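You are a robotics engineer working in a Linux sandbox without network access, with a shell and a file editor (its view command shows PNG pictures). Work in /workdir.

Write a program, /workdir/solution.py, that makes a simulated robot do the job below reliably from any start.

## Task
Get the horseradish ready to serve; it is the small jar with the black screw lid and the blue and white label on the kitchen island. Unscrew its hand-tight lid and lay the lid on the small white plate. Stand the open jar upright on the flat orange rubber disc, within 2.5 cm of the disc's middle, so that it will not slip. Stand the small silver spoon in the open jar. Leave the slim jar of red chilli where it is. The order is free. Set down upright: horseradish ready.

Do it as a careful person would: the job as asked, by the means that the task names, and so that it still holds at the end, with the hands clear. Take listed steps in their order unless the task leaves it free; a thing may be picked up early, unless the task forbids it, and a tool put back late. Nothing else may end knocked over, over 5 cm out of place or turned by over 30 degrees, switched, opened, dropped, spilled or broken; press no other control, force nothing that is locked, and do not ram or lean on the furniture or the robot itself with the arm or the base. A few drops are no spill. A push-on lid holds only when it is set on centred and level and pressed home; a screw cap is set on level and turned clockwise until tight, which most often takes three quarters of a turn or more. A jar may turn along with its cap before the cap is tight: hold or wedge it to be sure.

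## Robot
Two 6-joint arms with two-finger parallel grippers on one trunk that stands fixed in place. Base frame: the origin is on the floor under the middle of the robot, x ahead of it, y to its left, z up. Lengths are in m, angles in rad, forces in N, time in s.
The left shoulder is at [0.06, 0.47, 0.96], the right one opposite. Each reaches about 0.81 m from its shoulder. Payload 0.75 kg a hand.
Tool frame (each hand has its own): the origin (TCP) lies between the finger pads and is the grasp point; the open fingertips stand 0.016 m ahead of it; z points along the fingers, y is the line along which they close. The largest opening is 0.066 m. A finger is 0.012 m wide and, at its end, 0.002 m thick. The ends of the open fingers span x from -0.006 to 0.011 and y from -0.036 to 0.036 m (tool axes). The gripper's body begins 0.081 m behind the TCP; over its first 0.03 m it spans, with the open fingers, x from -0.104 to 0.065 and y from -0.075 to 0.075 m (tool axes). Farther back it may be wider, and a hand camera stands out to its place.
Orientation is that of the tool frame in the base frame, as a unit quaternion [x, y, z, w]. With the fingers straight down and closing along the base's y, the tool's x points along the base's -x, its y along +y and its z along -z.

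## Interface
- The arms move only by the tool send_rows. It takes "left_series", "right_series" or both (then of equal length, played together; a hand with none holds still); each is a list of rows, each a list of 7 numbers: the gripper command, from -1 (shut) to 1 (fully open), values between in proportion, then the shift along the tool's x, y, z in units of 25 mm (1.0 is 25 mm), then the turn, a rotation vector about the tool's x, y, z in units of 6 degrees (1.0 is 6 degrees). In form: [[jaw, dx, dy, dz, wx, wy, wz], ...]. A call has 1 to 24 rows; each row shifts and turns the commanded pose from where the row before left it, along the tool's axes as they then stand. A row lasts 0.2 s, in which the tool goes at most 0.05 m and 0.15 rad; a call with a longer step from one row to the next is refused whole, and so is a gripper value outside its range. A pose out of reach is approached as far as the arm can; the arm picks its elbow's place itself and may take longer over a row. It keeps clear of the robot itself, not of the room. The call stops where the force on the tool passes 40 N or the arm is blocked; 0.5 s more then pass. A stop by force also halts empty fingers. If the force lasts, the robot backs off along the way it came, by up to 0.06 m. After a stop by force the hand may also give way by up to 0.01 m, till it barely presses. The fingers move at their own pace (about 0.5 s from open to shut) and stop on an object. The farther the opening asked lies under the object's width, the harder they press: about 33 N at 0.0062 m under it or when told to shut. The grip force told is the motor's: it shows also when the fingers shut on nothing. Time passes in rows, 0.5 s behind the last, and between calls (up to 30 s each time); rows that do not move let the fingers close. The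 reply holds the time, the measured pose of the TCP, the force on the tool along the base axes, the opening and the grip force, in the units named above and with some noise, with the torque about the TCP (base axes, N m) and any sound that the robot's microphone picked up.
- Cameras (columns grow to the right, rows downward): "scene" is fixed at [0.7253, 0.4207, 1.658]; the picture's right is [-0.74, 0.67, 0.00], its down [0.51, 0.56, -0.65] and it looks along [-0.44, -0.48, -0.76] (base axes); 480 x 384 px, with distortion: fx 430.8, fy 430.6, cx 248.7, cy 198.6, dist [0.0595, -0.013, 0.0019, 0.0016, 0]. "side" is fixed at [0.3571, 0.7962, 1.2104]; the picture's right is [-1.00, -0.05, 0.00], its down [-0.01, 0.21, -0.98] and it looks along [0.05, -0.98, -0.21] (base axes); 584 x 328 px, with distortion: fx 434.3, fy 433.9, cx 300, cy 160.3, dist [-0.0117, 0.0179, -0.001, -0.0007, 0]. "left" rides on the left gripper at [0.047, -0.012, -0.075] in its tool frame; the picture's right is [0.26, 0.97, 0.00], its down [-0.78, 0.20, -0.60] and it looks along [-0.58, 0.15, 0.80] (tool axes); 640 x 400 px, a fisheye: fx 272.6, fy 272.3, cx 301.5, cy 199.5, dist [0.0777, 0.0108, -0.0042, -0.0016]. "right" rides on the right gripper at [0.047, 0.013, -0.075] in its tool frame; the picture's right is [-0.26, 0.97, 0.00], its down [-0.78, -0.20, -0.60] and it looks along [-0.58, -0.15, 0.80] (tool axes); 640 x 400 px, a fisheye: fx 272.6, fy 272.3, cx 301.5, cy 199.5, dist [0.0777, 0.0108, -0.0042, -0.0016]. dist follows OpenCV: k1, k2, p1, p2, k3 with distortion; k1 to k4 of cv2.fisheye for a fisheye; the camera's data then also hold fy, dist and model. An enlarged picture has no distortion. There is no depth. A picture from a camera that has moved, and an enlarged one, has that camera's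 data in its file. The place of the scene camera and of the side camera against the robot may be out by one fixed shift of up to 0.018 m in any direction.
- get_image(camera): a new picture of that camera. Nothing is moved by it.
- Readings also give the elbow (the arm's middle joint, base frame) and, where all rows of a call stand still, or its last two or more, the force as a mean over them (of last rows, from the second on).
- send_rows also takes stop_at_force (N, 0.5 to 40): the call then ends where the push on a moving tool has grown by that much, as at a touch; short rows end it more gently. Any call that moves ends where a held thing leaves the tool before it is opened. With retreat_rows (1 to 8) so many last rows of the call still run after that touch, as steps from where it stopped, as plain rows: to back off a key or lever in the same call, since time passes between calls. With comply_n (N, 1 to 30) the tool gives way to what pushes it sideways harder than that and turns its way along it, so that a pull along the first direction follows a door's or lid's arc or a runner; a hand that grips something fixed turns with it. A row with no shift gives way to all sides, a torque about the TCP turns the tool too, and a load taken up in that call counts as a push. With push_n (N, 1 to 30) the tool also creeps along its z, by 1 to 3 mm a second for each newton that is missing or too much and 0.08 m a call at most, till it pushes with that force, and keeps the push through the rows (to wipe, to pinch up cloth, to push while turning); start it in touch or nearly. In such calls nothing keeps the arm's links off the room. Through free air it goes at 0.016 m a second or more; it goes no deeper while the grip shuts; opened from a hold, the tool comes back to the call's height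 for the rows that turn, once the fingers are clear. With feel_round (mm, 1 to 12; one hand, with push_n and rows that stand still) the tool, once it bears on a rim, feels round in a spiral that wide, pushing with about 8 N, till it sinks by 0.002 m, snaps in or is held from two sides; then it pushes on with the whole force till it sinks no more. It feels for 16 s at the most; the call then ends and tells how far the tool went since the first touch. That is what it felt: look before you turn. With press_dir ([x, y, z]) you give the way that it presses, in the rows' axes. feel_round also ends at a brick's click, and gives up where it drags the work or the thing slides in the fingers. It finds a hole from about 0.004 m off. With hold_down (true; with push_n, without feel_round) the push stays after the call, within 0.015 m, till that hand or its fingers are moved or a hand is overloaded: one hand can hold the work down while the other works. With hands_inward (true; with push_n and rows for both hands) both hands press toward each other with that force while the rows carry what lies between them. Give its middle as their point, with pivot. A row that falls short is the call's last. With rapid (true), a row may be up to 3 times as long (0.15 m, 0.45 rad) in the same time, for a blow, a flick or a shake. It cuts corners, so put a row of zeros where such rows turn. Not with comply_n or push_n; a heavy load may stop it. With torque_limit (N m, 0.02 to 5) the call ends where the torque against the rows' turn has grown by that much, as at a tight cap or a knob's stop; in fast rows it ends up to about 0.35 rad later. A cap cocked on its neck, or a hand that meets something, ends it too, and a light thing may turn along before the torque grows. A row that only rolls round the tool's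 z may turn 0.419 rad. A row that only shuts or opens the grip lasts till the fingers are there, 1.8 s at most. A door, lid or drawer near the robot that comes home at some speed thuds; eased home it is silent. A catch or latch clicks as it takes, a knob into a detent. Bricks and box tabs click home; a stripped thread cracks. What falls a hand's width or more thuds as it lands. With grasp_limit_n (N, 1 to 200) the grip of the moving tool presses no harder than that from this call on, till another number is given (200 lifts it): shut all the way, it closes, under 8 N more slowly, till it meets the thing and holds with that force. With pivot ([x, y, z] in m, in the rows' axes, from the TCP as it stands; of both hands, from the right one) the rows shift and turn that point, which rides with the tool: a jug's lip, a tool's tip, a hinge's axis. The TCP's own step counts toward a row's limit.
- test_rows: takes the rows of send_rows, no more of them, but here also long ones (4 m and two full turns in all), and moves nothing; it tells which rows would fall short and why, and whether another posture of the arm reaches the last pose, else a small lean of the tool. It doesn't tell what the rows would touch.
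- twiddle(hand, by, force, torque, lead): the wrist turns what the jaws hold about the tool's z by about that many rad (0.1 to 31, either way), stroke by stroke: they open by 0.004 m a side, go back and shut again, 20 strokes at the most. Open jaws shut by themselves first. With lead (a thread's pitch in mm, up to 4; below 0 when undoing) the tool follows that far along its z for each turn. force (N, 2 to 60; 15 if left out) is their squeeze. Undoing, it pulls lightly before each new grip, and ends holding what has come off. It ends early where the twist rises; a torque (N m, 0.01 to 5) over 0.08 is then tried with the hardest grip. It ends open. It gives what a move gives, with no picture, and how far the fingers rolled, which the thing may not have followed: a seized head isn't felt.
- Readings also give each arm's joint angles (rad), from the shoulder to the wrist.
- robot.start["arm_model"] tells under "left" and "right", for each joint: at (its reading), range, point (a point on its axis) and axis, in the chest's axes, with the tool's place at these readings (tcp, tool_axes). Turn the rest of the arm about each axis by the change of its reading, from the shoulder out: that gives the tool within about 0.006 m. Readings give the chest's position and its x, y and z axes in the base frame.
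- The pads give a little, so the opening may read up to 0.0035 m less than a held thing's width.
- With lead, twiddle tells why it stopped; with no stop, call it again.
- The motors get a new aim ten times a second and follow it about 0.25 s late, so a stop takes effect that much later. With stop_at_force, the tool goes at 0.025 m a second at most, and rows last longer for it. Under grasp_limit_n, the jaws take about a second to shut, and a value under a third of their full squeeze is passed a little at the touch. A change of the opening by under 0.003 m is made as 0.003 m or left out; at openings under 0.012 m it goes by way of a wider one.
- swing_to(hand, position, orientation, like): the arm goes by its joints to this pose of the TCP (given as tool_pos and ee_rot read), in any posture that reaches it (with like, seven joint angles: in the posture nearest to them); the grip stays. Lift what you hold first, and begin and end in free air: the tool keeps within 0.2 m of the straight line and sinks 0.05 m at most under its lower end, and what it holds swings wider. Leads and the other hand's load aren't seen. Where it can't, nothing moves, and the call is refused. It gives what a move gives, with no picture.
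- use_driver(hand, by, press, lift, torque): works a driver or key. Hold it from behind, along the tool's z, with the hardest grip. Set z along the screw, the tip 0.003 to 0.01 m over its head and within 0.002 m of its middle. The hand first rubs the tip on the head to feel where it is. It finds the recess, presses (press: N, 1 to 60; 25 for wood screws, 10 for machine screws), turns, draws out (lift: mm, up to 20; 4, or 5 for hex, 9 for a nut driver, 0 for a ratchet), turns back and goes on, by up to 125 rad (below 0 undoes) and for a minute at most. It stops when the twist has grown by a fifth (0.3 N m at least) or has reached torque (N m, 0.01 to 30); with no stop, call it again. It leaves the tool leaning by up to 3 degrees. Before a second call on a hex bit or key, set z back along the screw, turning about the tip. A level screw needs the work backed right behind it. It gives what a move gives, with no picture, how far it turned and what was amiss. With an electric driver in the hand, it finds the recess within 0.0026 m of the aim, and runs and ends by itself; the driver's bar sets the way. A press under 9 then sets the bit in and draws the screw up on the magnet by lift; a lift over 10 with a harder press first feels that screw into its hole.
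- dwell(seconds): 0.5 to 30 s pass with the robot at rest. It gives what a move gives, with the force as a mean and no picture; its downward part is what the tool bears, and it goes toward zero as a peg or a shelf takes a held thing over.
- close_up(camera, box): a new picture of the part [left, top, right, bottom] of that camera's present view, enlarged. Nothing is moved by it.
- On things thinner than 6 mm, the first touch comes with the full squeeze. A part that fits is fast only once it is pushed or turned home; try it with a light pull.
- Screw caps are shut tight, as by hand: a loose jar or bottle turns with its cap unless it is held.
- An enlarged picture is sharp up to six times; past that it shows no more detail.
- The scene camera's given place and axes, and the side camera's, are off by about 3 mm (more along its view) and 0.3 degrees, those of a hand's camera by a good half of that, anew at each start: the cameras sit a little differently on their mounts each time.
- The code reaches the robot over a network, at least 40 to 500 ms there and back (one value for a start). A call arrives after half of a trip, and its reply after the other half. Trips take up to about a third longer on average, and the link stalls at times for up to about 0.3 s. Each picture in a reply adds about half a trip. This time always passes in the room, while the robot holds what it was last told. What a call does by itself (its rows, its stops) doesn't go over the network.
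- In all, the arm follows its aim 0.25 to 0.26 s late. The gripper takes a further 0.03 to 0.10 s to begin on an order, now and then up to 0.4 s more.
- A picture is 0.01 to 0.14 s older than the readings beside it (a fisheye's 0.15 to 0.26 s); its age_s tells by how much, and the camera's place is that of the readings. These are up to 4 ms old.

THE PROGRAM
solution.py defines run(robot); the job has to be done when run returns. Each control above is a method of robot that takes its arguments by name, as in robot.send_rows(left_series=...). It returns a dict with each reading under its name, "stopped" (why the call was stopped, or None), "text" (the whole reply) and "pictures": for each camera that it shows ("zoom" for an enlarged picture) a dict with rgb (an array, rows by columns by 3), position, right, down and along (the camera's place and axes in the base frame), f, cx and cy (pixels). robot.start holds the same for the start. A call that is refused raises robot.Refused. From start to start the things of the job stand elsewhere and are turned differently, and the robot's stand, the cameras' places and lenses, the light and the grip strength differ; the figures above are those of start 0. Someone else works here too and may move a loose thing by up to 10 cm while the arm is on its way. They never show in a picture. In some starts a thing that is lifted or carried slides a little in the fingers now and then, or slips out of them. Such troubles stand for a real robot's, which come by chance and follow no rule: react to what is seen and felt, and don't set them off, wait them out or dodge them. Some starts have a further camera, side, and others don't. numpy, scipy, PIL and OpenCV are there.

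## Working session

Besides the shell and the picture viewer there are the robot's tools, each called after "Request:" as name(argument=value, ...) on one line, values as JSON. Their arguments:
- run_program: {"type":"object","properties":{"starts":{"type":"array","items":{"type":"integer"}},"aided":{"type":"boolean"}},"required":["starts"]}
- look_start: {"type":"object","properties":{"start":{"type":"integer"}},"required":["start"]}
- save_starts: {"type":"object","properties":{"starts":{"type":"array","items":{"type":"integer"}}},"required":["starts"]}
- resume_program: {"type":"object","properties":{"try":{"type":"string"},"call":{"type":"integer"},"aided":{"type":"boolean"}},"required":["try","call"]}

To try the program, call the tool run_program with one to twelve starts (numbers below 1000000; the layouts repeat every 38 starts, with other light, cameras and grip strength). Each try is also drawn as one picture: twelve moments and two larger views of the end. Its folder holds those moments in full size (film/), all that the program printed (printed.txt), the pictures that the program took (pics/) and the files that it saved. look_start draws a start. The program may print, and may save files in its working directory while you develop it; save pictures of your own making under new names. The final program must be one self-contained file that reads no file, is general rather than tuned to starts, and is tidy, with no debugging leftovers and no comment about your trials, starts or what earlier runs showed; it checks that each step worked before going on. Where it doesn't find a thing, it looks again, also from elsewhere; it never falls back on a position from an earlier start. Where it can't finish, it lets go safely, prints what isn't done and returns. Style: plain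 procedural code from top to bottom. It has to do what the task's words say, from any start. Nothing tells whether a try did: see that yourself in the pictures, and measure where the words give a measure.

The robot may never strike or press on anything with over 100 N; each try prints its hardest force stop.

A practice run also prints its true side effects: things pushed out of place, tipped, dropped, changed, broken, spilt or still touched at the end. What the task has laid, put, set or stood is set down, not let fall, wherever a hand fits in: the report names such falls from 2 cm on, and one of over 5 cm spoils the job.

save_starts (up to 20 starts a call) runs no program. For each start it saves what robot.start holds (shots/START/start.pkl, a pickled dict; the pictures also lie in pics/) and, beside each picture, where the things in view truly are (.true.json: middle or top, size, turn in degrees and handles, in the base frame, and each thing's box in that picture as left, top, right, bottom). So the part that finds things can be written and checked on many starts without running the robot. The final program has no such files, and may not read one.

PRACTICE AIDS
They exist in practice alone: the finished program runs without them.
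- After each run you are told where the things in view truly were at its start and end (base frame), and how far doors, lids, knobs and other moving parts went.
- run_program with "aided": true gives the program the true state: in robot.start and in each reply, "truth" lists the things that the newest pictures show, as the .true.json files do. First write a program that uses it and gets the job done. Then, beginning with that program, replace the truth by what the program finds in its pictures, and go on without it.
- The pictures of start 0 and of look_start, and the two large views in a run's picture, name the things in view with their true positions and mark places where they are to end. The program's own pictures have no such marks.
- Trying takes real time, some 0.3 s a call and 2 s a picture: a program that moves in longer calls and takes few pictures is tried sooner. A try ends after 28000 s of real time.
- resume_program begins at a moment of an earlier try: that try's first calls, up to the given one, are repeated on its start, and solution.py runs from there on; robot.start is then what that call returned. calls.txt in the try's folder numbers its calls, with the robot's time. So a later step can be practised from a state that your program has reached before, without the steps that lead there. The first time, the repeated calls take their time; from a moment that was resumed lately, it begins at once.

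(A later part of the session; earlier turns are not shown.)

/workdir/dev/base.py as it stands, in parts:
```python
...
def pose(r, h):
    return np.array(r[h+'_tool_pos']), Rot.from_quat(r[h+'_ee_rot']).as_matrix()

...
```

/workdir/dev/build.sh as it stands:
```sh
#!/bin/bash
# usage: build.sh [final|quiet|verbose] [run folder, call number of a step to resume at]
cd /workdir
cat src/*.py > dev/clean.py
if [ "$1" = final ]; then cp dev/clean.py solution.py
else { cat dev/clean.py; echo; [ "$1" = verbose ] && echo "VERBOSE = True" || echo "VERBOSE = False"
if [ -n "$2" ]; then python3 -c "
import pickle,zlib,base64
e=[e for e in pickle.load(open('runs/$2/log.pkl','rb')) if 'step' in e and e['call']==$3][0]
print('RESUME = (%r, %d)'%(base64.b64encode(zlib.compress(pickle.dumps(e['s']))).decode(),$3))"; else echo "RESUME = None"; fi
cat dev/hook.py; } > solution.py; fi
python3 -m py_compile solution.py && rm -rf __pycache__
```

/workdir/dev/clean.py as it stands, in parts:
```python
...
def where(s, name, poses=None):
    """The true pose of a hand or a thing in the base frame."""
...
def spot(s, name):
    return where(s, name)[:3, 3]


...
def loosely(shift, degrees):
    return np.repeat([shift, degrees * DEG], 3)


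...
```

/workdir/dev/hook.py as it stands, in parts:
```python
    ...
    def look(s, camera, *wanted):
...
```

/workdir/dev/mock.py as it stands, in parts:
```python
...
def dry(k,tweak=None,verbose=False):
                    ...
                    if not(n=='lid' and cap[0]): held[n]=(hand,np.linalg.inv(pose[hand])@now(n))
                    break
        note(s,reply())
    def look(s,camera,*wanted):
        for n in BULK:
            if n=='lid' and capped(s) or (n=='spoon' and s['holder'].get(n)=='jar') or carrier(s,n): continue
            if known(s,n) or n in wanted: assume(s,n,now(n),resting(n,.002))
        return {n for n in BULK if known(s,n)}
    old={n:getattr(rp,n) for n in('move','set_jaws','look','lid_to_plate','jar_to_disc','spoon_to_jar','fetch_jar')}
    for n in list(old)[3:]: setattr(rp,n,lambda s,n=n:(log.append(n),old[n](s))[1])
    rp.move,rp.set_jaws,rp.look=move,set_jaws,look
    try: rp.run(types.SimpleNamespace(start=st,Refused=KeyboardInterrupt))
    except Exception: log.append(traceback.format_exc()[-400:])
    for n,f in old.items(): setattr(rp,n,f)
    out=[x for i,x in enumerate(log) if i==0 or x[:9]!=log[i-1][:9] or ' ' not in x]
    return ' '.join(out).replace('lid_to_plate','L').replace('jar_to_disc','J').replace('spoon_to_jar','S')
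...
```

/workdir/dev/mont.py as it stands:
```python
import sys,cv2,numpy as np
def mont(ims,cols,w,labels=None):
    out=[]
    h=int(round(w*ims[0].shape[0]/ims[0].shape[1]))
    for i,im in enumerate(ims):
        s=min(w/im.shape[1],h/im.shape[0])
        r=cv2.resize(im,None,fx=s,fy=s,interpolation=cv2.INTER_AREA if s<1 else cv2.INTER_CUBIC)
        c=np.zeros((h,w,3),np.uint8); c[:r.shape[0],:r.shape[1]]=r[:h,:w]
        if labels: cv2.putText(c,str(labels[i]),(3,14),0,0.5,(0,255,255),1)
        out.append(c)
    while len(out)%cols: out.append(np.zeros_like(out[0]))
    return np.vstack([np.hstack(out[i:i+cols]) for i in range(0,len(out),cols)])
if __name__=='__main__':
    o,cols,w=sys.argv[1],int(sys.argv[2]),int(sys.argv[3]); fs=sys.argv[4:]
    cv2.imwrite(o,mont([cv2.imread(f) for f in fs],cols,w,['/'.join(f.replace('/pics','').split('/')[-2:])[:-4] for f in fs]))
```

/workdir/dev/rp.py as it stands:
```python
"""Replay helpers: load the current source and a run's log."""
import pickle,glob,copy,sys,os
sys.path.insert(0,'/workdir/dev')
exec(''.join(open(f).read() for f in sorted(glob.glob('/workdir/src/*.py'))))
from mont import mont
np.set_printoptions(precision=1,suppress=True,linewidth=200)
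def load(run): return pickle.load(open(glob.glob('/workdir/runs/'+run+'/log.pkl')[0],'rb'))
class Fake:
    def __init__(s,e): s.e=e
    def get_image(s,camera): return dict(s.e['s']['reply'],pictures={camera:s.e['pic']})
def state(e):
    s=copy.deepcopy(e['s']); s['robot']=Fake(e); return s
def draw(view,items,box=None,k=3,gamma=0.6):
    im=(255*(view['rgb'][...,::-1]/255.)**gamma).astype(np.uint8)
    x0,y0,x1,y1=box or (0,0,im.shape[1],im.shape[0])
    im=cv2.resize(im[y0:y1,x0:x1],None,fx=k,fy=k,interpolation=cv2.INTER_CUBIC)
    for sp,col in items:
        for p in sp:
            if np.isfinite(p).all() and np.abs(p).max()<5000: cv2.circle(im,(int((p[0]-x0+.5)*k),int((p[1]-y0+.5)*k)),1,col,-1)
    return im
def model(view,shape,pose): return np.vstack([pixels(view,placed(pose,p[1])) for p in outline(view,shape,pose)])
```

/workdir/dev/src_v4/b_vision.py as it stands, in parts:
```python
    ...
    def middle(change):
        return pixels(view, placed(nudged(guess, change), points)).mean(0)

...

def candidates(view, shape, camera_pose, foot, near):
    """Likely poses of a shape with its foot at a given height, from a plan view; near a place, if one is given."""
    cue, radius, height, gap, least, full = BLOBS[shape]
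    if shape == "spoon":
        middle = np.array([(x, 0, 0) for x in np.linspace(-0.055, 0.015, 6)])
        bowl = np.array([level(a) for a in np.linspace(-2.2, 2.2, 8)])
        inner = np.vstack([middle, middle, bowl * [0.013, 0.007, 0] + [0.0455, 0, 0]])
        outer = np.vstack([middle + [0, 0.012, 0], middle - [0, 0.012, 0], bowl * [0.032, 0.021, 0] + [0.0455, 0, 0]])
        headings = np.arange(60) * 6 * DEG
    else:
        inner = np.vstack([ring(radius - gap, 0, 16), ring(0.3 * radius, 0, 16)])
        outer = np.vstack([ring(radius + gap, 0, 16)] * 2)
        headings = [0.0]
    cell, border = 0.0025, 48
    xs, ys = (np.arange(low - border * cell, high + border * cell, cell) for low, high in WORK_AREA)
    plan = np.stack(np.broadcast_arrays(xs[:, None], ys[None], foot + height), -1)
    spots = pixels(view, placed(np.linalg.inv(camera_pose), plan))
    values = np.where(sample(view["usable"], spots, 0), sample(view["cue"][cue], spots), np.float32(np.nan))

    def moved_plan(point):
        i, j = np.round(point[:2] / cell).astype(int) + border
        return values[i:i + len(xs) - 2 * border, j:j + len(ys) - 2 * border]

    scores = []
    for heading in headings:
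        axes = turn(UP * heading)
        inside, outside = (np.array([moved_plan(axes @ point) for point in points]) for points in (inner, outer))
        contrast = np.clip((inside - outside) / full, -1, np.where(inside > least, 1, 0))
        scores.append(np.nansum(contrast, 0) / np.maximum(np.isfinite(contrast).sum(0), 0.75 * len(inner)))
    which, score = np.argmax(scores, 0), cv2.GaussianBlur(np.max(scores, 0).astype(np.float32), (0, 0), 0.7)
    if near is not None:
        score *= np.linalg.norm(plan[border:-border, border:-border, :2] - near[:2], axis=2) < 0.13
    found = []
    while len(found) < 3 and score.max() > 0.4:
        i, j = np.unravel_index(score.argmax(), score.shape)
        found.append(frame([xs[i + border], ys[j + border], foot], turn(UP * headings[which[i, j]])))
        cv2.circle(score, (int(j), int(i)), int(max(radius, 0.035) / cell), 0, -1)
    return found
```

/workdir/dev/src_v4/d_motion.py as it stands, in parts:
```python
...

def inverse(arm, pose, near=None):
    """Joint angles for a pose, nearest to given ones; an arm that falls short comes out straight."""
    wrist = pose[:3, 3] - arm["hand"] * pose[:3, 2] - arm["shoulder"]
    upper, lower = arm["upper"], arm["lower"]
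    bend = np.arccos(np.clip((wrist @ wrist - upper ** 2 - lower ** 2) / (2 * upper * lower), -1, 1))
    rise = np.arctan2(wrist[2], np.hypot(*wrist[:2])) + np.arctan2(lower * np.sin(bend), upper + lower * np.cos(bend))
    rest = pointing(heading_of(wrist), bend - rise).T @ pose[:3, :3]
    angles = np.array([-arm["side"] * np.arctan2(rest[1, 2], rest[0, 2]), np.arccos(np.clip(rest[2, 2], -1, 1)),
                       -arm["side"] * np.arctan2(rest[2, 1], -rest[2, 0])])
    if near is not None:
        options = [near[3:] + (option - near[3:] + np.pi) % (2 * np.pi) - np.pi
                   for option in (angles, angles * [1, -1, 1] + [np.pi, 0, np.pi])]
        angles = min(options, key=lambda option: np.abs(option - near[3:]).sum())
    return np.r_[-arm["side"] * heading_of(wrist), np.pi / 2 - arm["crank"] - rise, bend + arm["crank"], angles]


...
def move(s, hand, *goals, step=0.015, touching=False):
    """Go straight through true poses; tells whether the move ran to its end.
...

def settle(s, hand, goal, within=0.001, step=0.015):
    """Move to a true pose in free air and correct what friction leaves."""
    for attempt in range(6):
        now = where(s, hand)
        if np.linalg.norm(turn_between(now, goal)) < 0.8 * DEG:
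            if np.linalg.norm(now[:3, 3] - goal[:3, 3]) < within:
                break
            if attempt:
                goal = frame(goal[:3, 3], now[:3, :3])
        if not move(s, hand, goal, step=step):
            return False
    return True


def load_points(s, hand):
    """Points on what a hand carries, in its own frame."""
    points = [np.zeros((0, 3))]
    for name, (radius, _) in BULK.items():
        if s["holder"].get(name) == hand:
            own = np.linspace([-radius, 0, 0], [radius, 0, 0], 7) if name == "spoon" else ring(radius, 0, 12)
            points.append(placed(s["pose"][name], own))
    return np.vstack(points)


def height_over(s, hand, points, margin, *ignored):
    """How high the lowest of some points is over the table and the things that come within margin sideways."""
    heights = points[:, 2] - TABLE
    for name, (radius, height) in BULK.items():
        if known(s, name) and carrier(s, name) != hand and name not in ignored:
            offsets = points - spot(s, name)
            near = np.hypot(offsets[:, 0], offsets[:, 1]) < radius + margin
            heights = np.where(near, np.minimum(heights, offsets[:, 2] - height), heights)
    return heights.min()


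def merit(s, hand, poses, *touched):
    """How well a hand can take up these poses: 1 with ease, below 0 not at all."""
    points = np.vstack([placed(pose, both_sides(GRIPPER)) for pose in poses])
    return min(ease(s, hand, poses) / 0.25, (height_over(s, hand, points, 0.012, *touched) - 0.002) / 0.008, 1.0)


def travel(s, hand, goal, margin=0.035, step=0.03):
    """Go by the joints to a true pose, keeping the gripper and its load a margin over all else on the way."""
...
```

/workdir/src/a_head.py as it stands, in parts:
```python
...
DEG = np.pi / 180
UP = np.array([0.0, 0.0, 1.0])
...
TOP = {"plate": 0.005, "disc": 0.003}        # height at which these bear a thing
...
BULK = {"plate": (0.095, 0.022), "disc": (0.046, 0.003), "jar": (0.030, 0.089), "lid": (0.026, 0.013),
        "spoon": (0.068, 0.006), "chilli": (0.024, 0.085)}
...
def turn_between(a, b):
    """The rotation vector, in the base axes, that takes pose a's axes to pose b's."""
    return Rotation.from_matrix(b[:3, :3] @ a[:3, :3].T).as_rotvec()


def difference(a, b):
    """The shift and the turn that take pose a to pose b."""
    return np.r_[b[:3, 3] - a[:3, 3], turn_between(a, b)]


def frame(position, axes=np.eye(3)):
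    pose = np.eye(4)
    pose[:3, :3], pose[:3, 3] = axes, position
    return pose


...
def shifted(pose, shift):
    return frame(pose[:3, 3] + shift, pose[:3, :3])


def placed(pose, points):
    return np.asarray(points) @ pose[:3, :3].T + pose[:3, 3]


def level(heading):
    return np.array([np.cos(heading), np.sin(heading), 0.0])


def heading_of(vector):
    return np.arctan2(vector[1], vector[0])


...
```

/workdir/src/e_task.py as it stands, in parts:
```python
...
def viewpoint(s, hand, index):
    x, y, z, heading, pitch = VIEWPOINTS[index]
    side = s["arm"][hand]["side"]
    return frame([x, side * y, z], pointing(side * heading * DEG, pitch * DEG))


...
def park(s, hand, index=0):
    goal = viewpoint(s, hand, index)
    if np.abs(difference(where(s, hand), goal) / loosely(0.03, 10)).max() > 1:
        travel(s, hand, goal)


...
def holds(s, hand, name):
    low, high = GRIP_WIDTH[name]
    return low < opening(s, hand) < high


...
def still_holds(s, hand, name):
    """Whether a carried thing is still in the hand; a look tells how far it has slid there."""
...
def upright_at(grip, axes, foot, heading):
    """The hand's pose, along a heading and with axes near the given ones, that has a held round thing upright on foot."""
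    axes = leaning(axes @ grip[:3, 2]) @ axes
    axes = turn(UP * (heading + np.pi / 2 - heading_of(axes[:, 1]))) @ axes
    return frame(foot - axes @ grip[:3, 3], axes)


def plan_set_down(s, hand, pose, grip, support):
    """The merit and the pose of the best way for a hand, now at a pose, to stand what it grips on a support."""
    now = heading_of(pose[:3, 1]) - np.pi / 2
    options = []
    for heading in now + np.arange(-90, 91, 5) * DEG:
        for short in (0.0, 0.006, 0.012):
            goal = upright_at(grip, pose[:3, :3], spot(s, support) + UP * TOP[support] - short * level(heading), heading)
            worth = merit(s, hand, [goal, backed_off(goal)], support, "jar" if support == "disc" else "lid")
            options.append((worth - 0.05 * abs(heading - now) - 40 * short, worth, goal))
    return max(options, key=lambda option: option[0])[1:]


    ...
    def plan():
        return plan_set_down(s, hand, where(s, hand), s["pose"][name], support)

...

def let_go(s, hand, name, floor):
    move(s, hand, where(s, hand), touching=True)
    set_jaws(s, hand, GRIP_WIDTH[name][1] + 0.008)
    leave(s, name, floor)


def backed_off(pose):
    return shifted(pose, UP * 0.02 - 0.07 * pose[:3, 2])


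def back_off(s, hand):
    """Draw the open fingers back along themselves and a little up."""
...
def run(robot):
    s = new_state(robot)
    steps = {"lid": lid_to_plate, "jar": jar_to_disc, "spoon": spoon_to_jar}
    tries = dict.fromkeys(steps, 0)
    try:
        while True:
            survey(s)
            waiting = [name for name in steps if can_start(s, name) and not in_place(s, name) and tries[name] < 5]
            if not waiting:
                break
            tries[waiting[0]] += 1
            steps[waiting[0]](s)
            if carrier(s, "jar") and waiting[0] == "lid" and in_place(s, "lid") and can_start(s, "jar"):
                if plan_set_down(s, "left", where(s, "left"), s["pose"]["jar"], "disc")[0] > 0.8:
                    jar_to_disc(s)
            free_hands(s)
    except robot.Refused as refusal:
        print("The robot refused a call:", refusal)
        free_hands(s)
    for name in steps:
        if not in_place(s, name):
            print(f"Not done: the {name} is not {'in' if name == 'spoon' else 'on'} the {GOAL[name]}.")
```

```bash
cd /workdir && awk '/lid_comes_off -> True/{f=1} f' runs/012_start62/log.txt | head -60 | sed -e 's/chill[+-][0-9]* //' | cut -c1-200; sed -n 72,82p runs/012_start62/calls.txt | cut -c1-150
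```

```text
   lid_comes_off -> True
L18 #58 t129 r | disc-23 ojar+75/0/35 lid+63 | inn[1.2 -0.6 -0.5 0.1 -0.8 -0.0] ERR jar[6.7 -1.2 1.8] t0 lid[7.6 3.2 -2.5] t0 chilli[15.4 3.9 0.0] t0
   still_holds -> True
      #60 right 25 at [546.3 -250.5 959.3] op 49.3 other [481.1 -102.3 932.1] op 56.7
L19 #61 t139 r | disc-34 ojar+62/3/51 lid+85 | inn[0.9 2.4 -0.4 0.3 -0.0 -0.6] ERR jar[5.5 1.8 1.8] t0 lid[7.9 4.6 -4.6] t1 chilli[16.2 4.4 0.0] t0
   still_holds -> True
L20 #62 t139 r MISSED {'plate'} | disc-34 ojar-46/0/41 lid+85 | inn[0.0 -0.0 -0.0 0.0 0.0 -0.0] ERR jar[5.5 1.8 1.8] t0 lid[7.6 4.0 -4.2] t1 chilli[16.2 4.4 0.0] t0
L21 #63 t139 s MISSED {'plate'} | plate- disc+88 ojar-30/1/27 lid+61 spoon+93/82 |  ERR jar[5.8 1.6 3.4] t0 lid[8.9 0.4 -0.0] t1 chilli[16.0 5.4 0.0] t0
L22 #64 t139 l MISSED {'plate'} | ojar+69/77/67 | inn[0.1 0.2 0.1 -0.1 -0.0 -0.0] ERR jar[5.9 1.6 3.2] t0 lid[8.9 0.3 -0.2] t1 chilli[16.1 5.5 0.0] t0
      #65 right 7 at [548.1 -243.1 925.0] op 49.3 other [480.2 -100.4 933.6] op 56.7
      #66 right 5 at [546.8 -243.2 924.5] op 49.3 other [480.1 -100.3 933.7] op 56.7
      settle right True calls 2 err [0.7 0.4 0.1] [0.7 0.0 0.3]
      #67 right 8 at [547.2 -242.8 924.4] op 49.5 other [480.0 -100.4 933.6] op 56.7
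      #68 right 5 at [547.1 -242.8 924.5] op 49.3 other [479.9 -100.5 933.6] op 56.7
      #69 right 1 at [547.2 -242.8 924.6] op 62.4 other [479.9 -100.5 933.7] op 56.7
      #70 right 10 at [555.8 -281.5 1001.9] op 62.4 other [479.8 -100.5 933.7] op 56.7
      #71 right 1 at [555.9 -281.3 1002.1] op 66.0 other [479.8 -100.5 933.7] op 56.7
L23 #72 t160 r | plate+88 disc-36 ojar+38/0/74 lid+80 | inn[-1.3 -0.5 2.2 -0.2 0.4 0.2] ERR jar[5.9 0.9 4.4] t0 chilli[15.4 4.9 0.0] t0
== jar_to_disc #72
      #73 right 17 at [401.9 -231.1 1116.0] op 66.0 other [479.4 -101.1 934.8] op 56.7
L24 #74 t166 r MISSED {'disc'} | plate+89 ojar+51/18/66 lid+58 | inn[1.8 2.1 0.0 -0.3 -0.0 0.1] ERR jar[5.4 0.1 4.5] t0 chilli[14.8 4.6 -0.0] t0
      #75 left 22 at [502.8 59.3 949.7] op 56.7 other [403.1 -228.7 1117.1] op 66.0
L25 #76 t174 l | disc+57 ojar+81/91/57 | inn[0.8 1.2 -2.6 0.2 0.1 0.2] ERR jar[6.0 0.8 1.7] t2 chilli[15.4 3.0 0.0] t0
   still_holds -> True
L26 #77 t174 r MISSED {'disc'} | plate+91 lid+63 | inn[-0.1 0.3 0.1 -0.1 -0.0 0.0] ERR jar[5.8 1.7 1.7] t2 chilli[15.0 2.8 -0.0] t0
L27 #78 t174 s MISSED {'disc'} | plate+71 disc-36 ojar-32/20/43 lid+70 spoon+72/82 |  ERR jar[5.8 1.8 1.7] t2 chilli[15.0 2.8 -0.0] t0
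L28 #79 t174 l | disc+68 ojar+73/87/51 | inn[-0.0 -0.0 -0.3 0.0 -0.1 0.0] ERR jar[5.8 1.6 1.7] t2 chilli[15.0 2.7 -0.0] t0
      #80 left 14 at [457.0 -36.2 1006.7] op 56.7 other [403.1 -229.4 1118.3] op 66.0
      #81 left 13 at [455.4 -36.2 1004.8] op 56.7 other [403.0 -229.4 1118.5] op 66.0
      #82 left 13 at [455.5 -34.7 1005.6] op 56.7 other [402.9 -229.4 1118.8] op 66.0
      #83 left 13 at [454.9 -35.1 1005.2] op 56.7 other [402.9 -229.4 1118.9] op 66.0
      #84 left 13 at [456.1 -35.6 1005.6] op 56.7 other [402.9 -229.4 1119.0] op 66.0
      #85 left 13 at [456.4 -35.7 1003.5] op 56.7 other [402.8 -229.5 1119.2] op 66.0
      settle left True calls 6 err [-45.3 -95.3 64.1] [-14.8 -13.8 -29.9]
      #86 left 8 at [455.6 -36.0 988.7] op 56.7 other [402.8 -229.5 1119.3] op 66.0
      #87 left 8 at [454.7 -36.3 974.5] op 56.7 other [402.7 -229.5 1119.4] op 66.0
      #88 left 8 at [453.6 -37.0 961.6] op 56.7 other [402.5 -229.7 1119.6] op 66.0
      #89 left 5 at [453.6 -37.0 961.5] op 56.7 other [402.5 -229.7 1119.7] op 66.0
      #90 left 1 at [453.6 -37.0 961.7] op 66.0 other [402.4 -229.7 1119.7] op 66.0
   ** #91 jar MOVED [483.0 -117.0 932.0] [479.0 -109.0 930.0] yaw -156.0 tilt 90
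      #91 left 10 at [412.9 19.9 991.3] op 66.0 other [402.4 -229.7 1119.8] op 66.0
      #92 left 1 at [412.9 19.9 991.5] op 66.0 other [402.4 -229.7 1119.8] op 66.0
L29 #93 t214 l | ojar-15/3/35 | inn[2.6 -0.2 0.8 -0.0 -0.3 0.1] ERR jar[-21.7 63.6 16.3] t90 chilli[14.4 2.5 0.0] t0
== survey #93
L31 #94 t214 s | plate+62 disc+92 ojar- lid+58 spoon+79/92 |  ERR jar[-22.0 63.7 16.3] t90 chilli[14.1 2.6 0.0] t0
L32 #95 t214 r | plate+85 ojar-19/6/47 lid-47 | inn[0.1 0.3 -0.2 -0.0 0.0 0.0] ERR jar[-22.1 63.7 16.3] t90 chilli[13.9 2.5 0.0] t0
      #97 left 30 at [400.7 231.1 1118.2] op 66.0 other [402.7 -229.5 1120.4] op 66.0
L33 #98 t227 l | disc+92 spoon+81/77 | inn[-1.7 1.7 0.9 1.0 0.7 -0.1] ERR jar[-21.9 63.3 16.3] t90 chilli[13.1 2.2 0.0] t0
== find right jar #98
L34 #99 t227 r MISSED {'jar'} | plate+92 ojar- lid-42 | inn[0.0 0.2 0.0 -0.0 0.0 0.0] ERR jar[-21.9 63.3 16.3] t90 chilli[13.0 2.1 0.0] t0
L35 #100 t227 l MISSED {'jar'} | disc+94 spoon+81/67 ojar-37/0/0 | inn[0.0 -0.0 0.5 0.1 0.1 -0.0] ERR jar[-22.2 63.4 16.3] t90 chilli[12.5 1.8 0.0] t0
      #101 right 13 at [360.2 -299.9 1160.4] op 66.0 other [399.2 232.6 1120.5] op 66.0
L36 #102 t236 r MISSED {'jar'} | plate+92 disc+75 ojar- lid-47 | inn[0.3 0.3 0.3 -0.4 -0.2 0.4] ERR jar[-22.6 63.4 16.3] t90 chilli[11.9 1.9 0.0] t0
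      #103 left 13 at [362.4 299.9 1158.8] op 66.0 other [360.2 -299.7 1160.8] op 66.0
L37 #104 t242 l MISSED {'jar'} | disc+100 ojar-34/0/8 spoon+90/80 | inn[-0.2 -0.3 0.1 0.1 0.1 -0.1] ERR jar[-22.7 63.5 16.3] t90
      #105 right 16 at [457.2 -119.6 1148.6] op 66.0 other [362.1 299.4 1158.9] op 66.0
L38 #106 t249 r MISSED {'jar'} | plate+92 disc+94 lid+50 spoon+94/53 ojar-23/0/15 | inn[-1.0 1.1 0.2 -0.0 0.3 -0.2] ERR jar[-22.9 63.4 16.3] t90 chilli[11.5 1.9 0.0] t0
      #107 left 16 at [459.2 117.0 1136.0] op 66.0 other [456.2 -118.5 1147.9] op 66.0
L39 #108 t256 l MISSED {'jar'} | disc+91 lid+74 spoon+94/89 ojar-31/2/34 | inn[0.0 -1.6 -2.9 0.3 -0.2 -0.3] ERR jar[-23.2 63.4 16.3] t90 chilli[11.1 1.1 0.0] t0
      #109 right 14 at [359.7 -120.7 1142.5] op 66.0 other [458.9 116.2 1132.6] op 66.0
72 160.6 s get_image
73 166.3 s send_rows
74 166.5 s get_image
75 174.4 s send_rows
76 174.6 s get_image
77 176.8 s get_image
78 178.0 s get_image
79 179.6 s get_image
80 184.2 s send_rows
81 187.6 s send_rows
82 190.9 s send_rows
```

View /workdir/runs/012_start62/film.png

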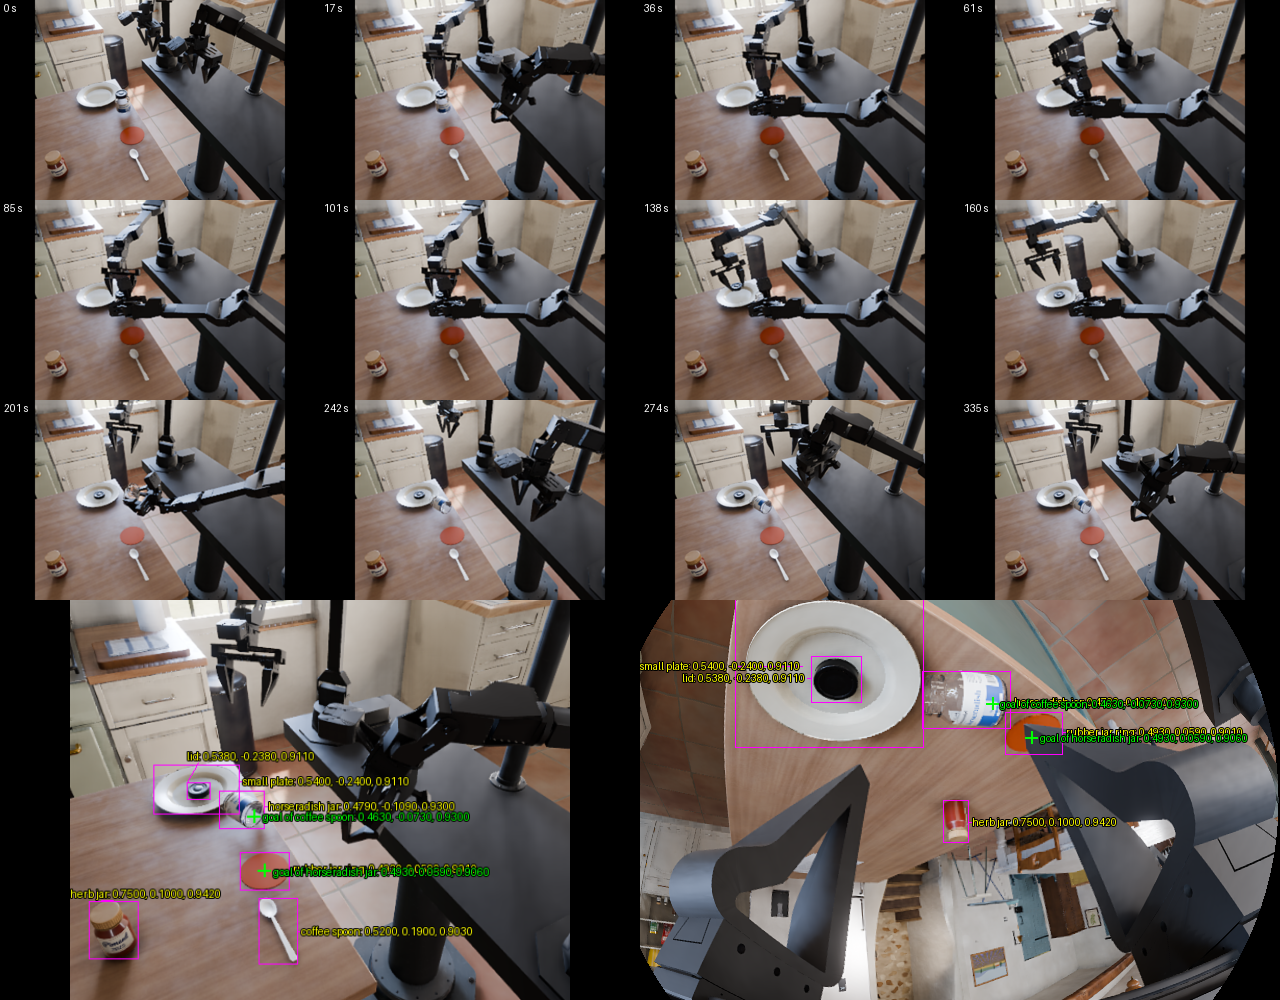

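```bash
cd /workdir/dev && python3 - <<'EOF'
from rp import *
np.set_printoptions(precision=2,suppress=True,linewidth=200)
M=pickle.load(open('../runs/012_start62/moves.pkl','rb'))
for m in M:
    if 'goal' in m and m['call'] in (75,80,81):
        print(m['call'],m['hand'],'before',m['before'],'goal',m['goal'],'after',m['after']); print(m['aims'][::2])
L=pickle.load(open('../runs/012_start62/log.pkl','rb'))
e=[e for e in L if e.get('call')==79 and 'camera' in e][0]
print(e['s']['arm']['left']['range'].T, e['s']['pose']['left joints'], e['s']['reply']['left_joint angles'], e['s']['joints']['left'])
e=[e for e in L if e.get('call')==74 and 'camera' in e][0]
print(e['s']['reply']['left_joint angles'], e['s']['joints']['left'])
e=[e for e in L if e.get('call')==93 and 'camera' in e][0]
print(e['s']['reply']['left_joint angles'], e['s']['joints']['left'])
EOF
```

```text
75 left before [ 0.77  0.93  0.86  1.11  0.78 -1.43] goal [ 0.56  0.5   1.57  1.4   0.64 -1.79] after [ 0.56  0.51  1.58  1.4   0.63 -1.79]
[[ 0.77  0.89  0.85  1.1   0.78 -1.43]
 [ 0.75  0.86  0.91  1.11  0.77 -1.43]
 [ 0.73  0.81  1.    1.16  0.74 -1.49]
 [ 0.7   0.76  1.09  1.2   0.72 -1.54]
 [ 0.68  0.71  1.18  1.23  0.71 -1.59]
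 [ 0.65  0.65  1.27  1.27  0.69 -1.63]
 [ 0.63  0.6   1.36  1.3   0.67 -1.68]
 [ 0.6   0.55  1.45  1.34  0.65 -1.72]
 [ 0.57  0.5   1.54  1.37  0.64 -1.77]
 [ 0.56  0.47  1.58  1.39  0.63 -1.79]
 [ 0.56  0.47  1.58  1.39  0.63 -1.79]]
80 left before [ 0.56  0.51  1.58  1.4   0.63 -1.79] goal [ 0.9   0.49  1.66  4.67  0.46 -4.44] after [ 0.9   0.49  1.65  3.05  0.45 -3.05]
[[ 0.57  0.48  1.58  1.39  0.63 -1.79]
 [ 0.62  0.43  1.67  1.56  0.42 -1.84]
 [ 0.69  0.41  1.72  1.88  0.22 -2.04]
 [ 0.77  0.4   1.73  3.04  0.11 -3.04]
 [ 0.84  0.46  1.7   3.04  0.27 -3.04]
 [ 0.91  0.5   1.65  3.04  0.46 -3.04]
 [ 0.91  0.5   1.65  3.04  0.46 -3.04]]
81 left before [ 0.9   0.49  1.65  3.05  0.45 -3.05] goal [ 0.9   0.49  1.66  4.67  0.46 -4.44] after [ 0.9   0.49  1.66  3.03  0.45 -3.02]
[[ 0.91  0.45  1.66  3.04  0.44 -3.04]
 [ 0.91  0.43  1.69  3.04  0.38 -3.04]
 [ 0.91  0.42  1.7   3.04  0.35 -3.04]
 [ 0.91  0.47  1.68  3.04  0.37 -3.04]
 [ 0.9   0.49  1.66  3.04  0.43 -3.04]
 [ 0.9   0.5   1.65  3.04  0.46 -3.04]
 [ 0.9   0.47  1.66  3.04  0.46 -3.04]]
[[-3.05 -1.82  0.03 -3.05 -1.83 -3.05]
 [ 3.05  1.22  3.11  3.05  2.2   3.05]] [-0.   -0.01  0.01 -0.   -0.02  0.02] [0.564, 0.511, 0.0, 1.574, 1.393, 0.634, -1.789] [ 0.56  0.51  1.58  1.4   0.63 -1.79]
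[0.77, 0.932, 0.0, 0.864, 1.105, 0.778, -1.429] [ 0.77  0.93  0.86  1.11  0.78 -1.43]
[0.89, 0.328, 0.0, 1.976, 3.007, 0.585, -3.016] [ 0.89  0.33  1.98  3.01  0.59 -3.02]
```

```bash
cd /workdir && awk '/#5[0-9] |#6[0-9] |lid_comes/' runs/012_start54/log.txt | sed -e 's/chill[+-][0-9]* //; s/chilli\[[^]]*\] t0//' | cut -c1-170 | head -30; cd dev; python3 - <<'EOF'
from rp import *
np.set_printoptions(precision=2,suppress=True,linewidth=200)
M=pickle.load(open('../runs/012_start54/moves.pkl','rb'))
for m in M:
    if 'goal' in m and m['hand']=='right' and 30<m['call']<66 and m['touching']:
        print(m['call'],'goal',m['goal'],'after',m['after'],m['force'])
EOF
grep plan_unscr ../runs/012_start54/log.txt
```

```text
      #50 right 16 at [482.8 -157.2 993.7] op 49.1 other [480.8 -156.1 935.8] op 57.6
      #51 right 1 at [483.1 -157.5 993.7] op 65.9 other [479.4 -156.8 935.4] op 57.6
      #52 right 17 at [479.5 -157.3 992.8] op 65.9 other [479.3 -156.8 935.4] op 57.6
L16 #53 t108 l | jar+48/87/61 | inn[0.0 0.0 -0.0 -0.0 0.0 0.0] ERR jar[7.1 -2.5 1.7] t0 
L17 #54 t108 r | disc-27 jar+61/13/85 lid+91 spoon-6/21 | inn[-0.2 0.2 -0.3 -0.0 -0.1 -0.0] ERR jar[7.6 -2.7 2.0] t0 
      #55 right 5 at [479.5 -158.6 993.8] op 65.9 other [479.5 -156.8 935.7] op 57.6
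      #56 right 1 at [479.3 -158.1 993.9] op 49.4 other [479.8 -156.6 935.7] op 57.6
      #57 right 16 at [482.5 -157.0 994.7] op 49.4 other [481.1 -155.8 936.0] op 57.6
   >> #58 STOP row 7 (right hand): the force on the tool passed its limit at 40
      #58 right 7 at [483.9 -156.4 996.2] op 49.4 other [482.1 -155.6 937.8] op 57.6
      #59 right 5 at [482.3 -157.2 995.9] op 49.4 other [480.5 -156.2 937.3] op 57.6
   lid_comes_off -> False
      #60 right 1 at [482.3 -157.1 995.7] op 65.4 other [480.8 -155.9 936.3] op 57.6
      #61 right 17 at [479.3 -157.1 989.1] op 65.4 other [480.9 -155.8 936.3] op 57.6
L18 #62 t126 l | jar+44/71/55 | inn[0.0 0.0 -0.0 0.0 -0.1 0.0] ERR jar[7.0 -2.1 1.7] t2 
L19 #63 t126 r | disc-23 jar+57/13/79 lid+85 spoon-16/2 | inn[0.1 0.4 -0.3 -0.1 -0.1 0.0] ERR jar[6.7 -2.5 2.2] t2 
      #64 right 5 at [481.8 -157.3 992.3] op 65.4 other [480.8 -156.2 936.6] op 57.6
      #65 right 5 at [483.6 -156.8 994.7] op 65.4 other [480.8 -156.1 936.6] op 57.6
      #66 right 1 at [482.5 -156.1 994.8] op 49.6 other [481.3 -155.8 936.7] op 57.6
      #67 right 16 at [485.8 -155.5 997.7] op 49.6 other [483.6 -154.6 936.5] op 57.6
      #68 right 6 at [487.1 -155.3 1009.2] op 49.6 other [483.5 -154.7 936.5] op 57.6
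      #69 right 7 at [487.7 -155.3 1016.2] op 49.6 other [483.4 -154.8 936.5] op 57.6
   lid_comes_off -> True
36 goal [ 0.48  0.69  0.81  0.47  1.74 -1.66] after [ 0.48  0.7   0.8   0.47  1.74 -1.65] [-3.1, -1.1, -0.5]
43 goal [ 0.48  0.69  0.82  0.46  1.73 -1.66] after [ 0.48  0.69  0.81  0.46  1.74 -1.65] [24.3, 11.5, 11.7]
50 goal [ 0.48  0.7   0.8   0.45  1.74 -1.65] after [ 0.48  0.7   0.8   0.46  1.75 -1.64] [-12.0, -4.8, -0.9]
57 goal [ 0.48  0.69  0.8   0.45  1.74 -1.65] after [ 0.48  0.7   0.79  0.45  1.75 -1.64] [-3.2, -0.3, 0.0]
58 goal [ 0.48  0.71  0.74  0.46  1.79 -1.62] after [ 0.49  0.72  0.74  0.45  1.79 -1.63] [6.3, 3.4, 2.0]
59 goal [ 0.48  0.7   0.79  0.45  1.75 -1.64] after [ 0.48  0.69  0.79  0.45  1.75 -1.64] [12.7, 5.7, 6.3]
   plan_unscrewing -> 0.83 -70.0 [ 74. 130.] 65.0
```

```bash
cd /workdir && python3 - <<'EOF'
p='src/e_task.py'; t=open(p).read()
a=t.index('def plan_set_down'); b=t.index('def let_go')
new='''def plan_set_down(s, hand, pose, grip, support, swing=90):
    """The merit and the pose of the best way for a hand, now at a pose, to stand what it grips on a support."""
    now = heading_of(pose[:3, 1]) - np.pi / 2
    options = []
    for heading in now + np.arange(-swing, swing + 1, 5) * DEG:
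        for short in (0.0, 0.006, 0.012):
            goal = upright_at(grip, pose[:3, :3], spot(s, support) + UP * TOP[support] - short * level(heading), heading)
            # A long roll of the forearm on the way would tilt the load.
            roll = abs(inverse(s["arm"][hand], goal)[3] - inverse(s["arm"][hand], pose)[3])
            worth = min(merit(s, hand, [goal, backed_off(goal)], support, "jar" if support == "disc" else "lid"), 2.2 - roll)
            options.append((worth - 0.05 * abs(heading - now) - 40 * short, worth, goal))
    return max(options, key=lambda option: option[0])[1:]


def press_down(s, hand, pushes=3):
    """Lower a hand till it lags behind its aim, as it does once it or its load stands; tells whether it did."""
    for _ in range(pushes):
        goal = shifted(where(s, hand), -UP * 0.012)
        if not move(s, hand, goal, step=0.004, touching=True) or spot(s, hand)[2] - goal[2, 3] > 0.005:
            return True
    return False


def set_down(s, hand, name, support, rise):
    """Carry a round thing to a rise over a support, make sure of both, and stand it on the support's middle."""
    for _ in range(5):
        worth, goal = plan_set_down(s, hand, where(s, hand), s["pose"][name], support)
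        if worth < 0:
            return
        expected = spot(s, support)
        travel(s, hand, shifted(goal, UP * rise), margin=0.012, step=0.015)
        if not still_holds(s, hand, name):
            return
        any(support in look(s, camera, support) for camera in ("right", "scene", "left"))
        if np.linalg.norm(spot(s, support) - expected) < 0.01 and near(s, hand, shifted(goal, UP * rise), 0.02, 10):
            _, goal = plan_set_down(s, hand, where(s, hand), s["pose"][name], support, swing=0)
            if settle(s, hand, shifted(goal, UP * 0.006), 0.002):
                break
    if press_down(s, hand) and (holds(s, hand, name) or still_holds(s, hand, name)):
        let_go(s, hand, name, spot(s, support)[2] + TOP[support])
        back_off(s, hand)
        look(s, hand)


'''
t=t[:a]+new+t[b:]
t=t.replace('''    goal = viewpoint(s, hand, index)
    if np.abs(difference(where(s, hand), goal) / loosely(0.03, 10)).max() > 1:
        travel(s, hand, goal)
''','''    if not near(s, hand, viewpoint(s, hand, index), 0.03, 10):
        travel(s, hand, viewpoint(s, hand, index))
''')
open(p,'w').write(t)
p='src/d_motion.py'; t=open(p).read()
a=t.index('def settle'); b=t.index('def load_points')
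new='''def near(s, hand, pose, shift, degrees):
    """Whether a hand is at a true pose, within so much along and about each axis."""
    return (np.abs(difference(where(s, hand), pose)) < loosely(shift, degrees)).all()


def settle(s, hand, goal, within=0.001, step=0.015):
    """Move to a true pose in free air and correct what friction leaves; tells whether the hand got there."""
    for attempt in range(6):
        now = where(s, hand)
        if np.linalg.norm(turn_between(now, goal)) < 0.8 * DEG:
            if np.linalg.norm(now[:3, 3] - goal[:3, 3]) < within:
                break
            if attempt:
                goal = frame(goal[:3, 3], now[:3, :3])
        if not move(s, hand, goal, step=step):
            return False
    return near(s, hand, goal, within + 0.004, 4)


'''
open(p,'w').write(t[:a]+new+t[b:])
p='src/b_vision.py'; t=open(p).read()
t=t.replace("def candidates(view, shape, camera_pose, foot, near):","def candidates(view, shape, eye, foot, around):").replace("from a plan view; near a place, if one is given.","from a plan view; around a place, if given.").replace("placed(np.linalg.inv(camera_pose), plan)","placed(np.linalg.inv(eye), plan)").replace("    if near is not None:\n        score *= np.linalg.norm(plan[border:-border, border:-border, :2] - near[:2], axis=2) < 0.13","    if around is not None:\n        score *= np.linalg.norm(plan[border:-border, border:-border, :2] - around[:2], axis=2) < 0.13")
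open(p,'w').write(t)
p='src/d_motion.py'; t=open(p).read()
t=t.replace("def inverse(arm, pose, near=None):","def inverse(arm, pose, like=None):").replace('''    if near is not None:
        options = [near[3:] + (option - near[3:] + np.pi) % (2 * np.pi) - np.pi''','''    if like is not None:
        options = [like[3:] + (option - like[3:] + np.pi) % (2 * np.pi) - np.pi''').replace("np.abs(option - near[3:]).sum()","np.abs(option - like[3:]).sum()")
t=t.replace('''            near = np.hypot(offsets[:, 0], offsets[:, 1]) < radius + margin
            heights = np.where(near,''','''            over = np.hypot(offsets[:, 0], offsets[:, 1]) < radius + margin
            heights = np.where(over,''')
open(p,'w').write(t)
EOF
dev/build.sh quiet; grep -n "near\b" src/*.py | grep -v '"""' | cut -c1-140
cat runs/01[0-2]_*/log.txt | grep "settle" | python3 -c "
import sys,re,numpy as np
R=[[float(x) for x in re.findall(r'-?\d+\.\d',l)] for l in sys.stdin]; R=np.abs(np.array(R)); print(len(R)); print(np.sort(R[:,:3].max(1))[-14:], np.sort(R[:,3:].max(1))[-14:])"; cat dev/rp.py | head -20
```

```text
src/d_motion.py:117:def near(s, hand, pose, shift, degrees):
src/d_motion.py:133:    return near(s, hand, goal, within + 0.004, 4)
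src/e_task.py:14:    if not near(s, hand, viewpoint(s, hand, index), 0.03, 10):
src/e_task.py:136:        if np.linalg.norm(spot(s, support) - expected) < 0.01 and near(s, hand, shifted(goal, UP * rise), 0.02, 10):
560
[ 3.   3.   3.1  3.2  3.3  3.3  3.5  3.6  3.6  3.6  4.5  5.7  6.7 95.3] [ 1.   1.   1.   1.   1.   1.1  1.1  1.3  1.3  1.4  1.4  1.6  2.  29.9]
"""Replay helpers: load the current source and a run's log."""
import pickle,glob,copy,sys,os
sys.path.insert(0,'/workdir/dev')
exec(''.join(open(f).read() for f in sorted(glob.glob('/workdir/src/*.py'))))
from mont import mont
np.set_printoptions(precision=1,suppress=True,linewidth=200)
def load(run): return pickle.load(open(glob.glob('/workdir/runs/'+run+'/log.pkl')[0],'rb'))
class Fake:
    def __init__(s,e): s.e=e
    def get_image(s,camera): return dict(s.e['s']['reply'],pictures={camera:s.e['pic']})
def state(e):
    s=copy.deepcopy(e['s']); s['robot']=Fake(e); return s
def draw(view,items,box=None,k=3,gamma=0.6):
    im=(255*(view['rgb'][...,::-1]/255.)**gamma).astype(np.uint8)
    x0,y0,x1,y1=box or (0,0,im.shape[1],im.shape[0])
    im=cv2.resize(im[y0:y1,x0:x1],None,fx=k,fy=k,interpolation=cv2.INTER_CUBIC)
    for sp,col in items:
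        for p in sp:
            if np.isfinite(p).all() and np.abs(p).max()<5000: cv2.circle(im,(int((p[0]-x0+.5)*k),int((p[1]-y0+.5)*k)),1,col,-1)
    return im
```

```bash
cd /workdir/dev && cat > mock2.py <<'EOF'
from mock import *
import io,contextlib
seed=int(sys.argv[1]); rng=np.random.default_rng(seed); bad=0; N=int(sys.argv[2])
for i in range(N):
    k=int(rng.integers(38)); name=sys.argv[3] if len(sys.argv)>3 else rng.choice(['jar','disc','plate','spoon']); info={}
    def tweak(true):
        for n in true:
            if n!='lid': true[n]=shifted(true[n],[*rng.normal(0,.004,2),0])
        for _ in range(100):
            P=shifted(true[name],level(rng.uniform(0,7))*rng.uniform(.05,.1))
            R=dict(BULK,spoon=(.045,0))
            if P[0,3]-R[name][0]>.35 and all(np.linalg.norm((P-true[n])[:2,3])>R[n][0]+R[name][0]+.01 for n in true if n not in(name,'lid')): break
        true[name]=P; info['p']=P[:2,3]
    f=io.StringIO()
    with contextlib.redirect_stdout(f): r=dry(k,tweak)
    if f.getvalue() or r.replace(' fetch_jar','')!='L J S':
        bad+=1; print(k,name,'%.3f %.3f'%tuple(info['p']),r[:130],f.getvalue().replace('Not done: the','ND').replace('\n',' ')[:30],flush=True)
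print('bad',bad,'of',N)
EOF
export OMP_NUM_THREADS=1; (python3 mock.py 0 > /tmp/m0 & python3 mock.py 1 > /tmp/m1; wait); cat /tmp/m0 /tmp/m1 | tr ';' '\n' | grep -v "L J S$" | tr '\n' ';'; (python3 mock2.py 0 70 > /tmp/m0 & python3 mock2.py 1 70 > /tmp/m1; wait); echo; cat /tmp/m0 /tmp/m1 | sort -k2
```

```text
 10 L J fetch_jar S; 14 L J fetch_jar S; 27 L J fetch_jar S; ;
bad 1 of 70
bad 2 of 70
14 disc 0.714 -0.059 L J fetch_jar S S S S S ND spoon is not in the jar. 
36 jar 0.571 -0.047 L right room -0.06 jump 0.0 left room -0.06 jump 0.2 right room -0.12 jump 0.0 L right room -0.06 jump 0.0 left room -0.06 jump 0. ND lid is not on the plate. ND
36 jar 0.584 -0.085 L left room -0.07 jump 0.1 L left room -0.07 jump 0.1 L left room -0.07 jump 0.1 L left room -0.07 jump 0.1 L left room -0.07 jump ND lid is not on the plate. ND
```

```bash
cd /workdir && dev/build.sh quiet && cd dev && OMP_NUM_THREADS=1 python3 - <<'EOF'
from rp import *
np.set_printoptions(precision=3,suppress=True)
L=load('012_start62')
for c in (72,74,76,79):
    e=[e for e in L if e.get('call')==c and 'camera' in e][0]; s=state(e); s['pose']=e['after']
    for sw in (90,0):
        w,g=plan_set_down(s,'left',where(s,'left'),s['pose']['jar'],'disc',sw)
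        print(c,sw,'%.2f'%w,g[:3,3],round((heading_of(g[:3,1])-np.pi/2)/DEG),inverse(s['arm']['left'],g))
EOF
```

```text
72 90 1.00 [0.503 0.059 0.934] -74 [ 0.553  0.544  1.588  1.505  0.629 -1.902]
72 0 0.93 [0.502 0.058 0.934] -89 [ 0.494  0.649  1.396  1.304  0.919 -1.846]
74 90 1.00 [0.502 0.059 0.934] -74 [ 0.555  0.542  1.59   1.504  0.628 -1.901]
74 0 0.95 [0.501 0.058 0.934] -89 [ 0.495  0.647  1.399  1.303  0.917 -1.846]
76 90 0.98 [0.502 0.058 0.934] -63 [ 0.614  0.494  1.683  1.746  0.433 -2.02 ]
76 0 0.92 [0.502 0.058 0.934] -73 [ 0.558  0.542  1.597  1.53   0.622 -1.919]
79 90 0.92 [0.501 0.058 0.933] -63 [ 0.613  0.494  1.685  1.749  0.434 -2.022]
79 0 0.87 [0.501 0.058 0.933] -73 [ 0.557  0.542  1.599  1.532  0.623 -1.92 ]
```

```bash
cd /workdir/dev && cat k1.py | head -30; OMP_NUM_THREADS=1 python3 k1.py 012 | cut -c1-220 | head -40
```

```text
"""True place of carried things in the hand's frame (mm) at each look, to spot slides."""
from rp import *
TR={'horseradish jar':'jar','lid':'lid','coffee spoon':'spoon'}
for f in sorted(glob.glob('/workdir/runs/%s_*/log.pkl'%sys.argv[1])):
    out={}
    for e in pickle.load(open(f,'rb')):
        if 'pic' not in e: continue
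        s=state(e); s['pose']=e['after']; s['holder']=e['holder']
        for t in e['truth']:
            n=TR.get(t['name']); h=s['holder'].get(n)
            if h in HANDS:
                v=placed(np.linalg.inv(where(s,h)),t['centre'])*1000; out.setdefault(n,[]).append(np.r_[v,opening(s,h)*1000])
    print(f.split('/')[-2][9:],' '.join('%s %s +-%s'%(n,np.round(v[0]).astype(int),np.round(np.ptp(v,axis=0)).astype(int)) for n,v in out.items()))
42 jar [-12  -1  -1  59] +-[4 3 3 0] lid [ 1  2  9 49] +-[1 5 1 0] spoon [-47  -1  24  10] +-[4 4 3 0]
47 jar [-15  -2  -5  57] +-[2 4 3 0] lid [ 2  4  8 49] +-[3 2 2 0] spoon [-49  -4  27  10] +-[5 9 1 0]
52 jar [ -9  -2 -10  57] +-[8 9 8 0] lid [-6 -4 13 50] +-[0 1 1 0] spoon [-33  -2  31  10] +-[7 4 4 0]
53 jar [-10  -1  -7  56] +-[4 3 3 0] lid [-2  2 11 49] +-[1 1 0 0] spoon [-41   0  27  10] +-[1 6 2 0]
54 jar [ -4  -3 -10  57] +-[2 5 3 0] lid [-3  0 12 50] +-[1 3 1 0] spoon [-35  -5  22  10] +-[7 9 4 0]
56 jar [-11  -6  -4  57] +-[3 4 3 0] lid [-1  4  9 49] +-[1 1 1 0] spoon [-40  -4  29  10] +-[ 4 10  5  0]
58 jar [-12  -4  -4  58] +-[3 4 6 2] lid [ 1  5  8 48] +-[0 3 3 0] spoon [-44  -4  27  10] +-[2 6 2 0]
60 jar [-7 -2 -8 58] +-[5 5 4 0] lid [-3 -3 11 49] +-[0 0 2 0] spoon [-36  -2  24  10] +-[4 6 1 0]
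62 jar [-10  -8  -8  57] +-[4 3 3 0] lid [-4  5 10 49] +-[2 3 3 0]
64 jar [-8 -1 -7 57] +-[3 2 1 0] lid [-1 -2 11 50] +-[1 2 1 0] spoon [-41  -2  28  10] +-[2 3 2 0]
68 jar [-11   0  -6  58] +-[4 3 4 0] lid [-1 -3 12 49] +-[1 3 2 0] spoon [-41   1  24  10] +-[5 7 1 0]
86 jar [-10  -2  -5  57] +-[3 2 5 0] lid [ 0  2  9 50] +-[3 2 1 0] spoon [-42  -4  25  10] +-[3 4 3 0]
```

```bash
cd /workdir && for r in runs/012_start{52,53,47,86,42,56,54}; do echo $r; awk '/== line_up/{g=1} g&&/^L[0-9]* #[0-9]* t[0-9]* r/{print} /== survey/{g=0}' $r/log.txt | sed -e 's/plate[+-][0-9]* //; s/disc[+-][0-9]* //; s/lid[+-][0-9]* //; s/chill[+-][0-9]* //; s/inn\[[^]]*\]//; s/chilli\[[^]]*\] t0//' | cut -c1-130 | tail -2; done
```

```text
runs/012_start52
L50 #147 t298 r | ojar+89/9/65 spoon+75/44 |  ERR jar[0.5 -8.7 0.8] t0 spoon[0.6 -6.9 1.5] t104
L53 #154 t309 r | ojar+92/7/76 spoon+89/43 |  ERR jar[0.5 -8.8 0.9] t0 spoon[-0.3 -7.2 0.8] t103
runs/012_start53
L37 #111 t244 r | ojar+75/20/67 spoon+76/46 |  ERR jar[-0.2 -1.5 0.6] t0 spoon[-0.9 -0.9 0.4] t90
L40 #117 t254 r | ojar+75/20/55 spoon+89/49 |  ERR jar[-0.2 -1.6 0.6] t0 spoon[-0.0 -0.6 0.4] t89
runs/012_start47
L48 #144 t340 r | ojar+51/22/53 spoon+71/59 |  ERR jar[5.7 4.4 0.7] t0 spoon[2.9 1.4 1.4] t95
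L51 #148 t348 r | ojar+46/20/60 spoon+57/67 |  ERR jar[5.6 4.5 0.8] t0 spoon[3.6 2.8 0.7] t95
runs/012_start86
L43 #124 t279 r | ojar+80/10/78 spoon+83/50 |  ERR jar[2.9 0.7 0.4] t0 spoon[1.3 0.1 2.4] t101
L46 #130 t290 r | ojar+69/10/61 spoon+80/44 |  ERR jar[2.8 0.7 0.4] t0 spoon[2.9 2.4 1.0] t98
runs/012_start42
L37 #109 t251 r | ojar+54/18/57 spoon+75/64 |  ERR jar[2.2 6.2 0.6] t0 spoon[-0.1 3.0 2.4] t89
L40 #114 t261 r | ojar+58/18/53 spoon+77/79 |  ERR jar[1.5 6.5 0.6] t0 spoon[1.6 5.3 1.9] t90
runs/012_start56
L37 #109 t223 r | ojar+58/12/47 spoon+71/46 |  ERR jar[5.2 -0.9 0.8] t0 spoon[4.8 -0.1 0.7] t91
L40 #113 t229 r | ojar+61/12/42 spoon+74/55 |  ERR jar[5.0 -1.0 0.9] t0 spoon[5.3 -0.2 -0.1] t88
runs/012_start54
L40 #124 t250 r | ojar+64/16/58 spoon+81/48 |  ERR jar[5.4 -5.1 0.4] t0 spoon[4.1 -6.1 1.3] t90
L43 #130 t258 r | ojar+69/19/64 spoon+89/39 |  ERR jar[5.0 -5.1 0.4] t0 spoon[6.0 -2.5 0.7] t90
```

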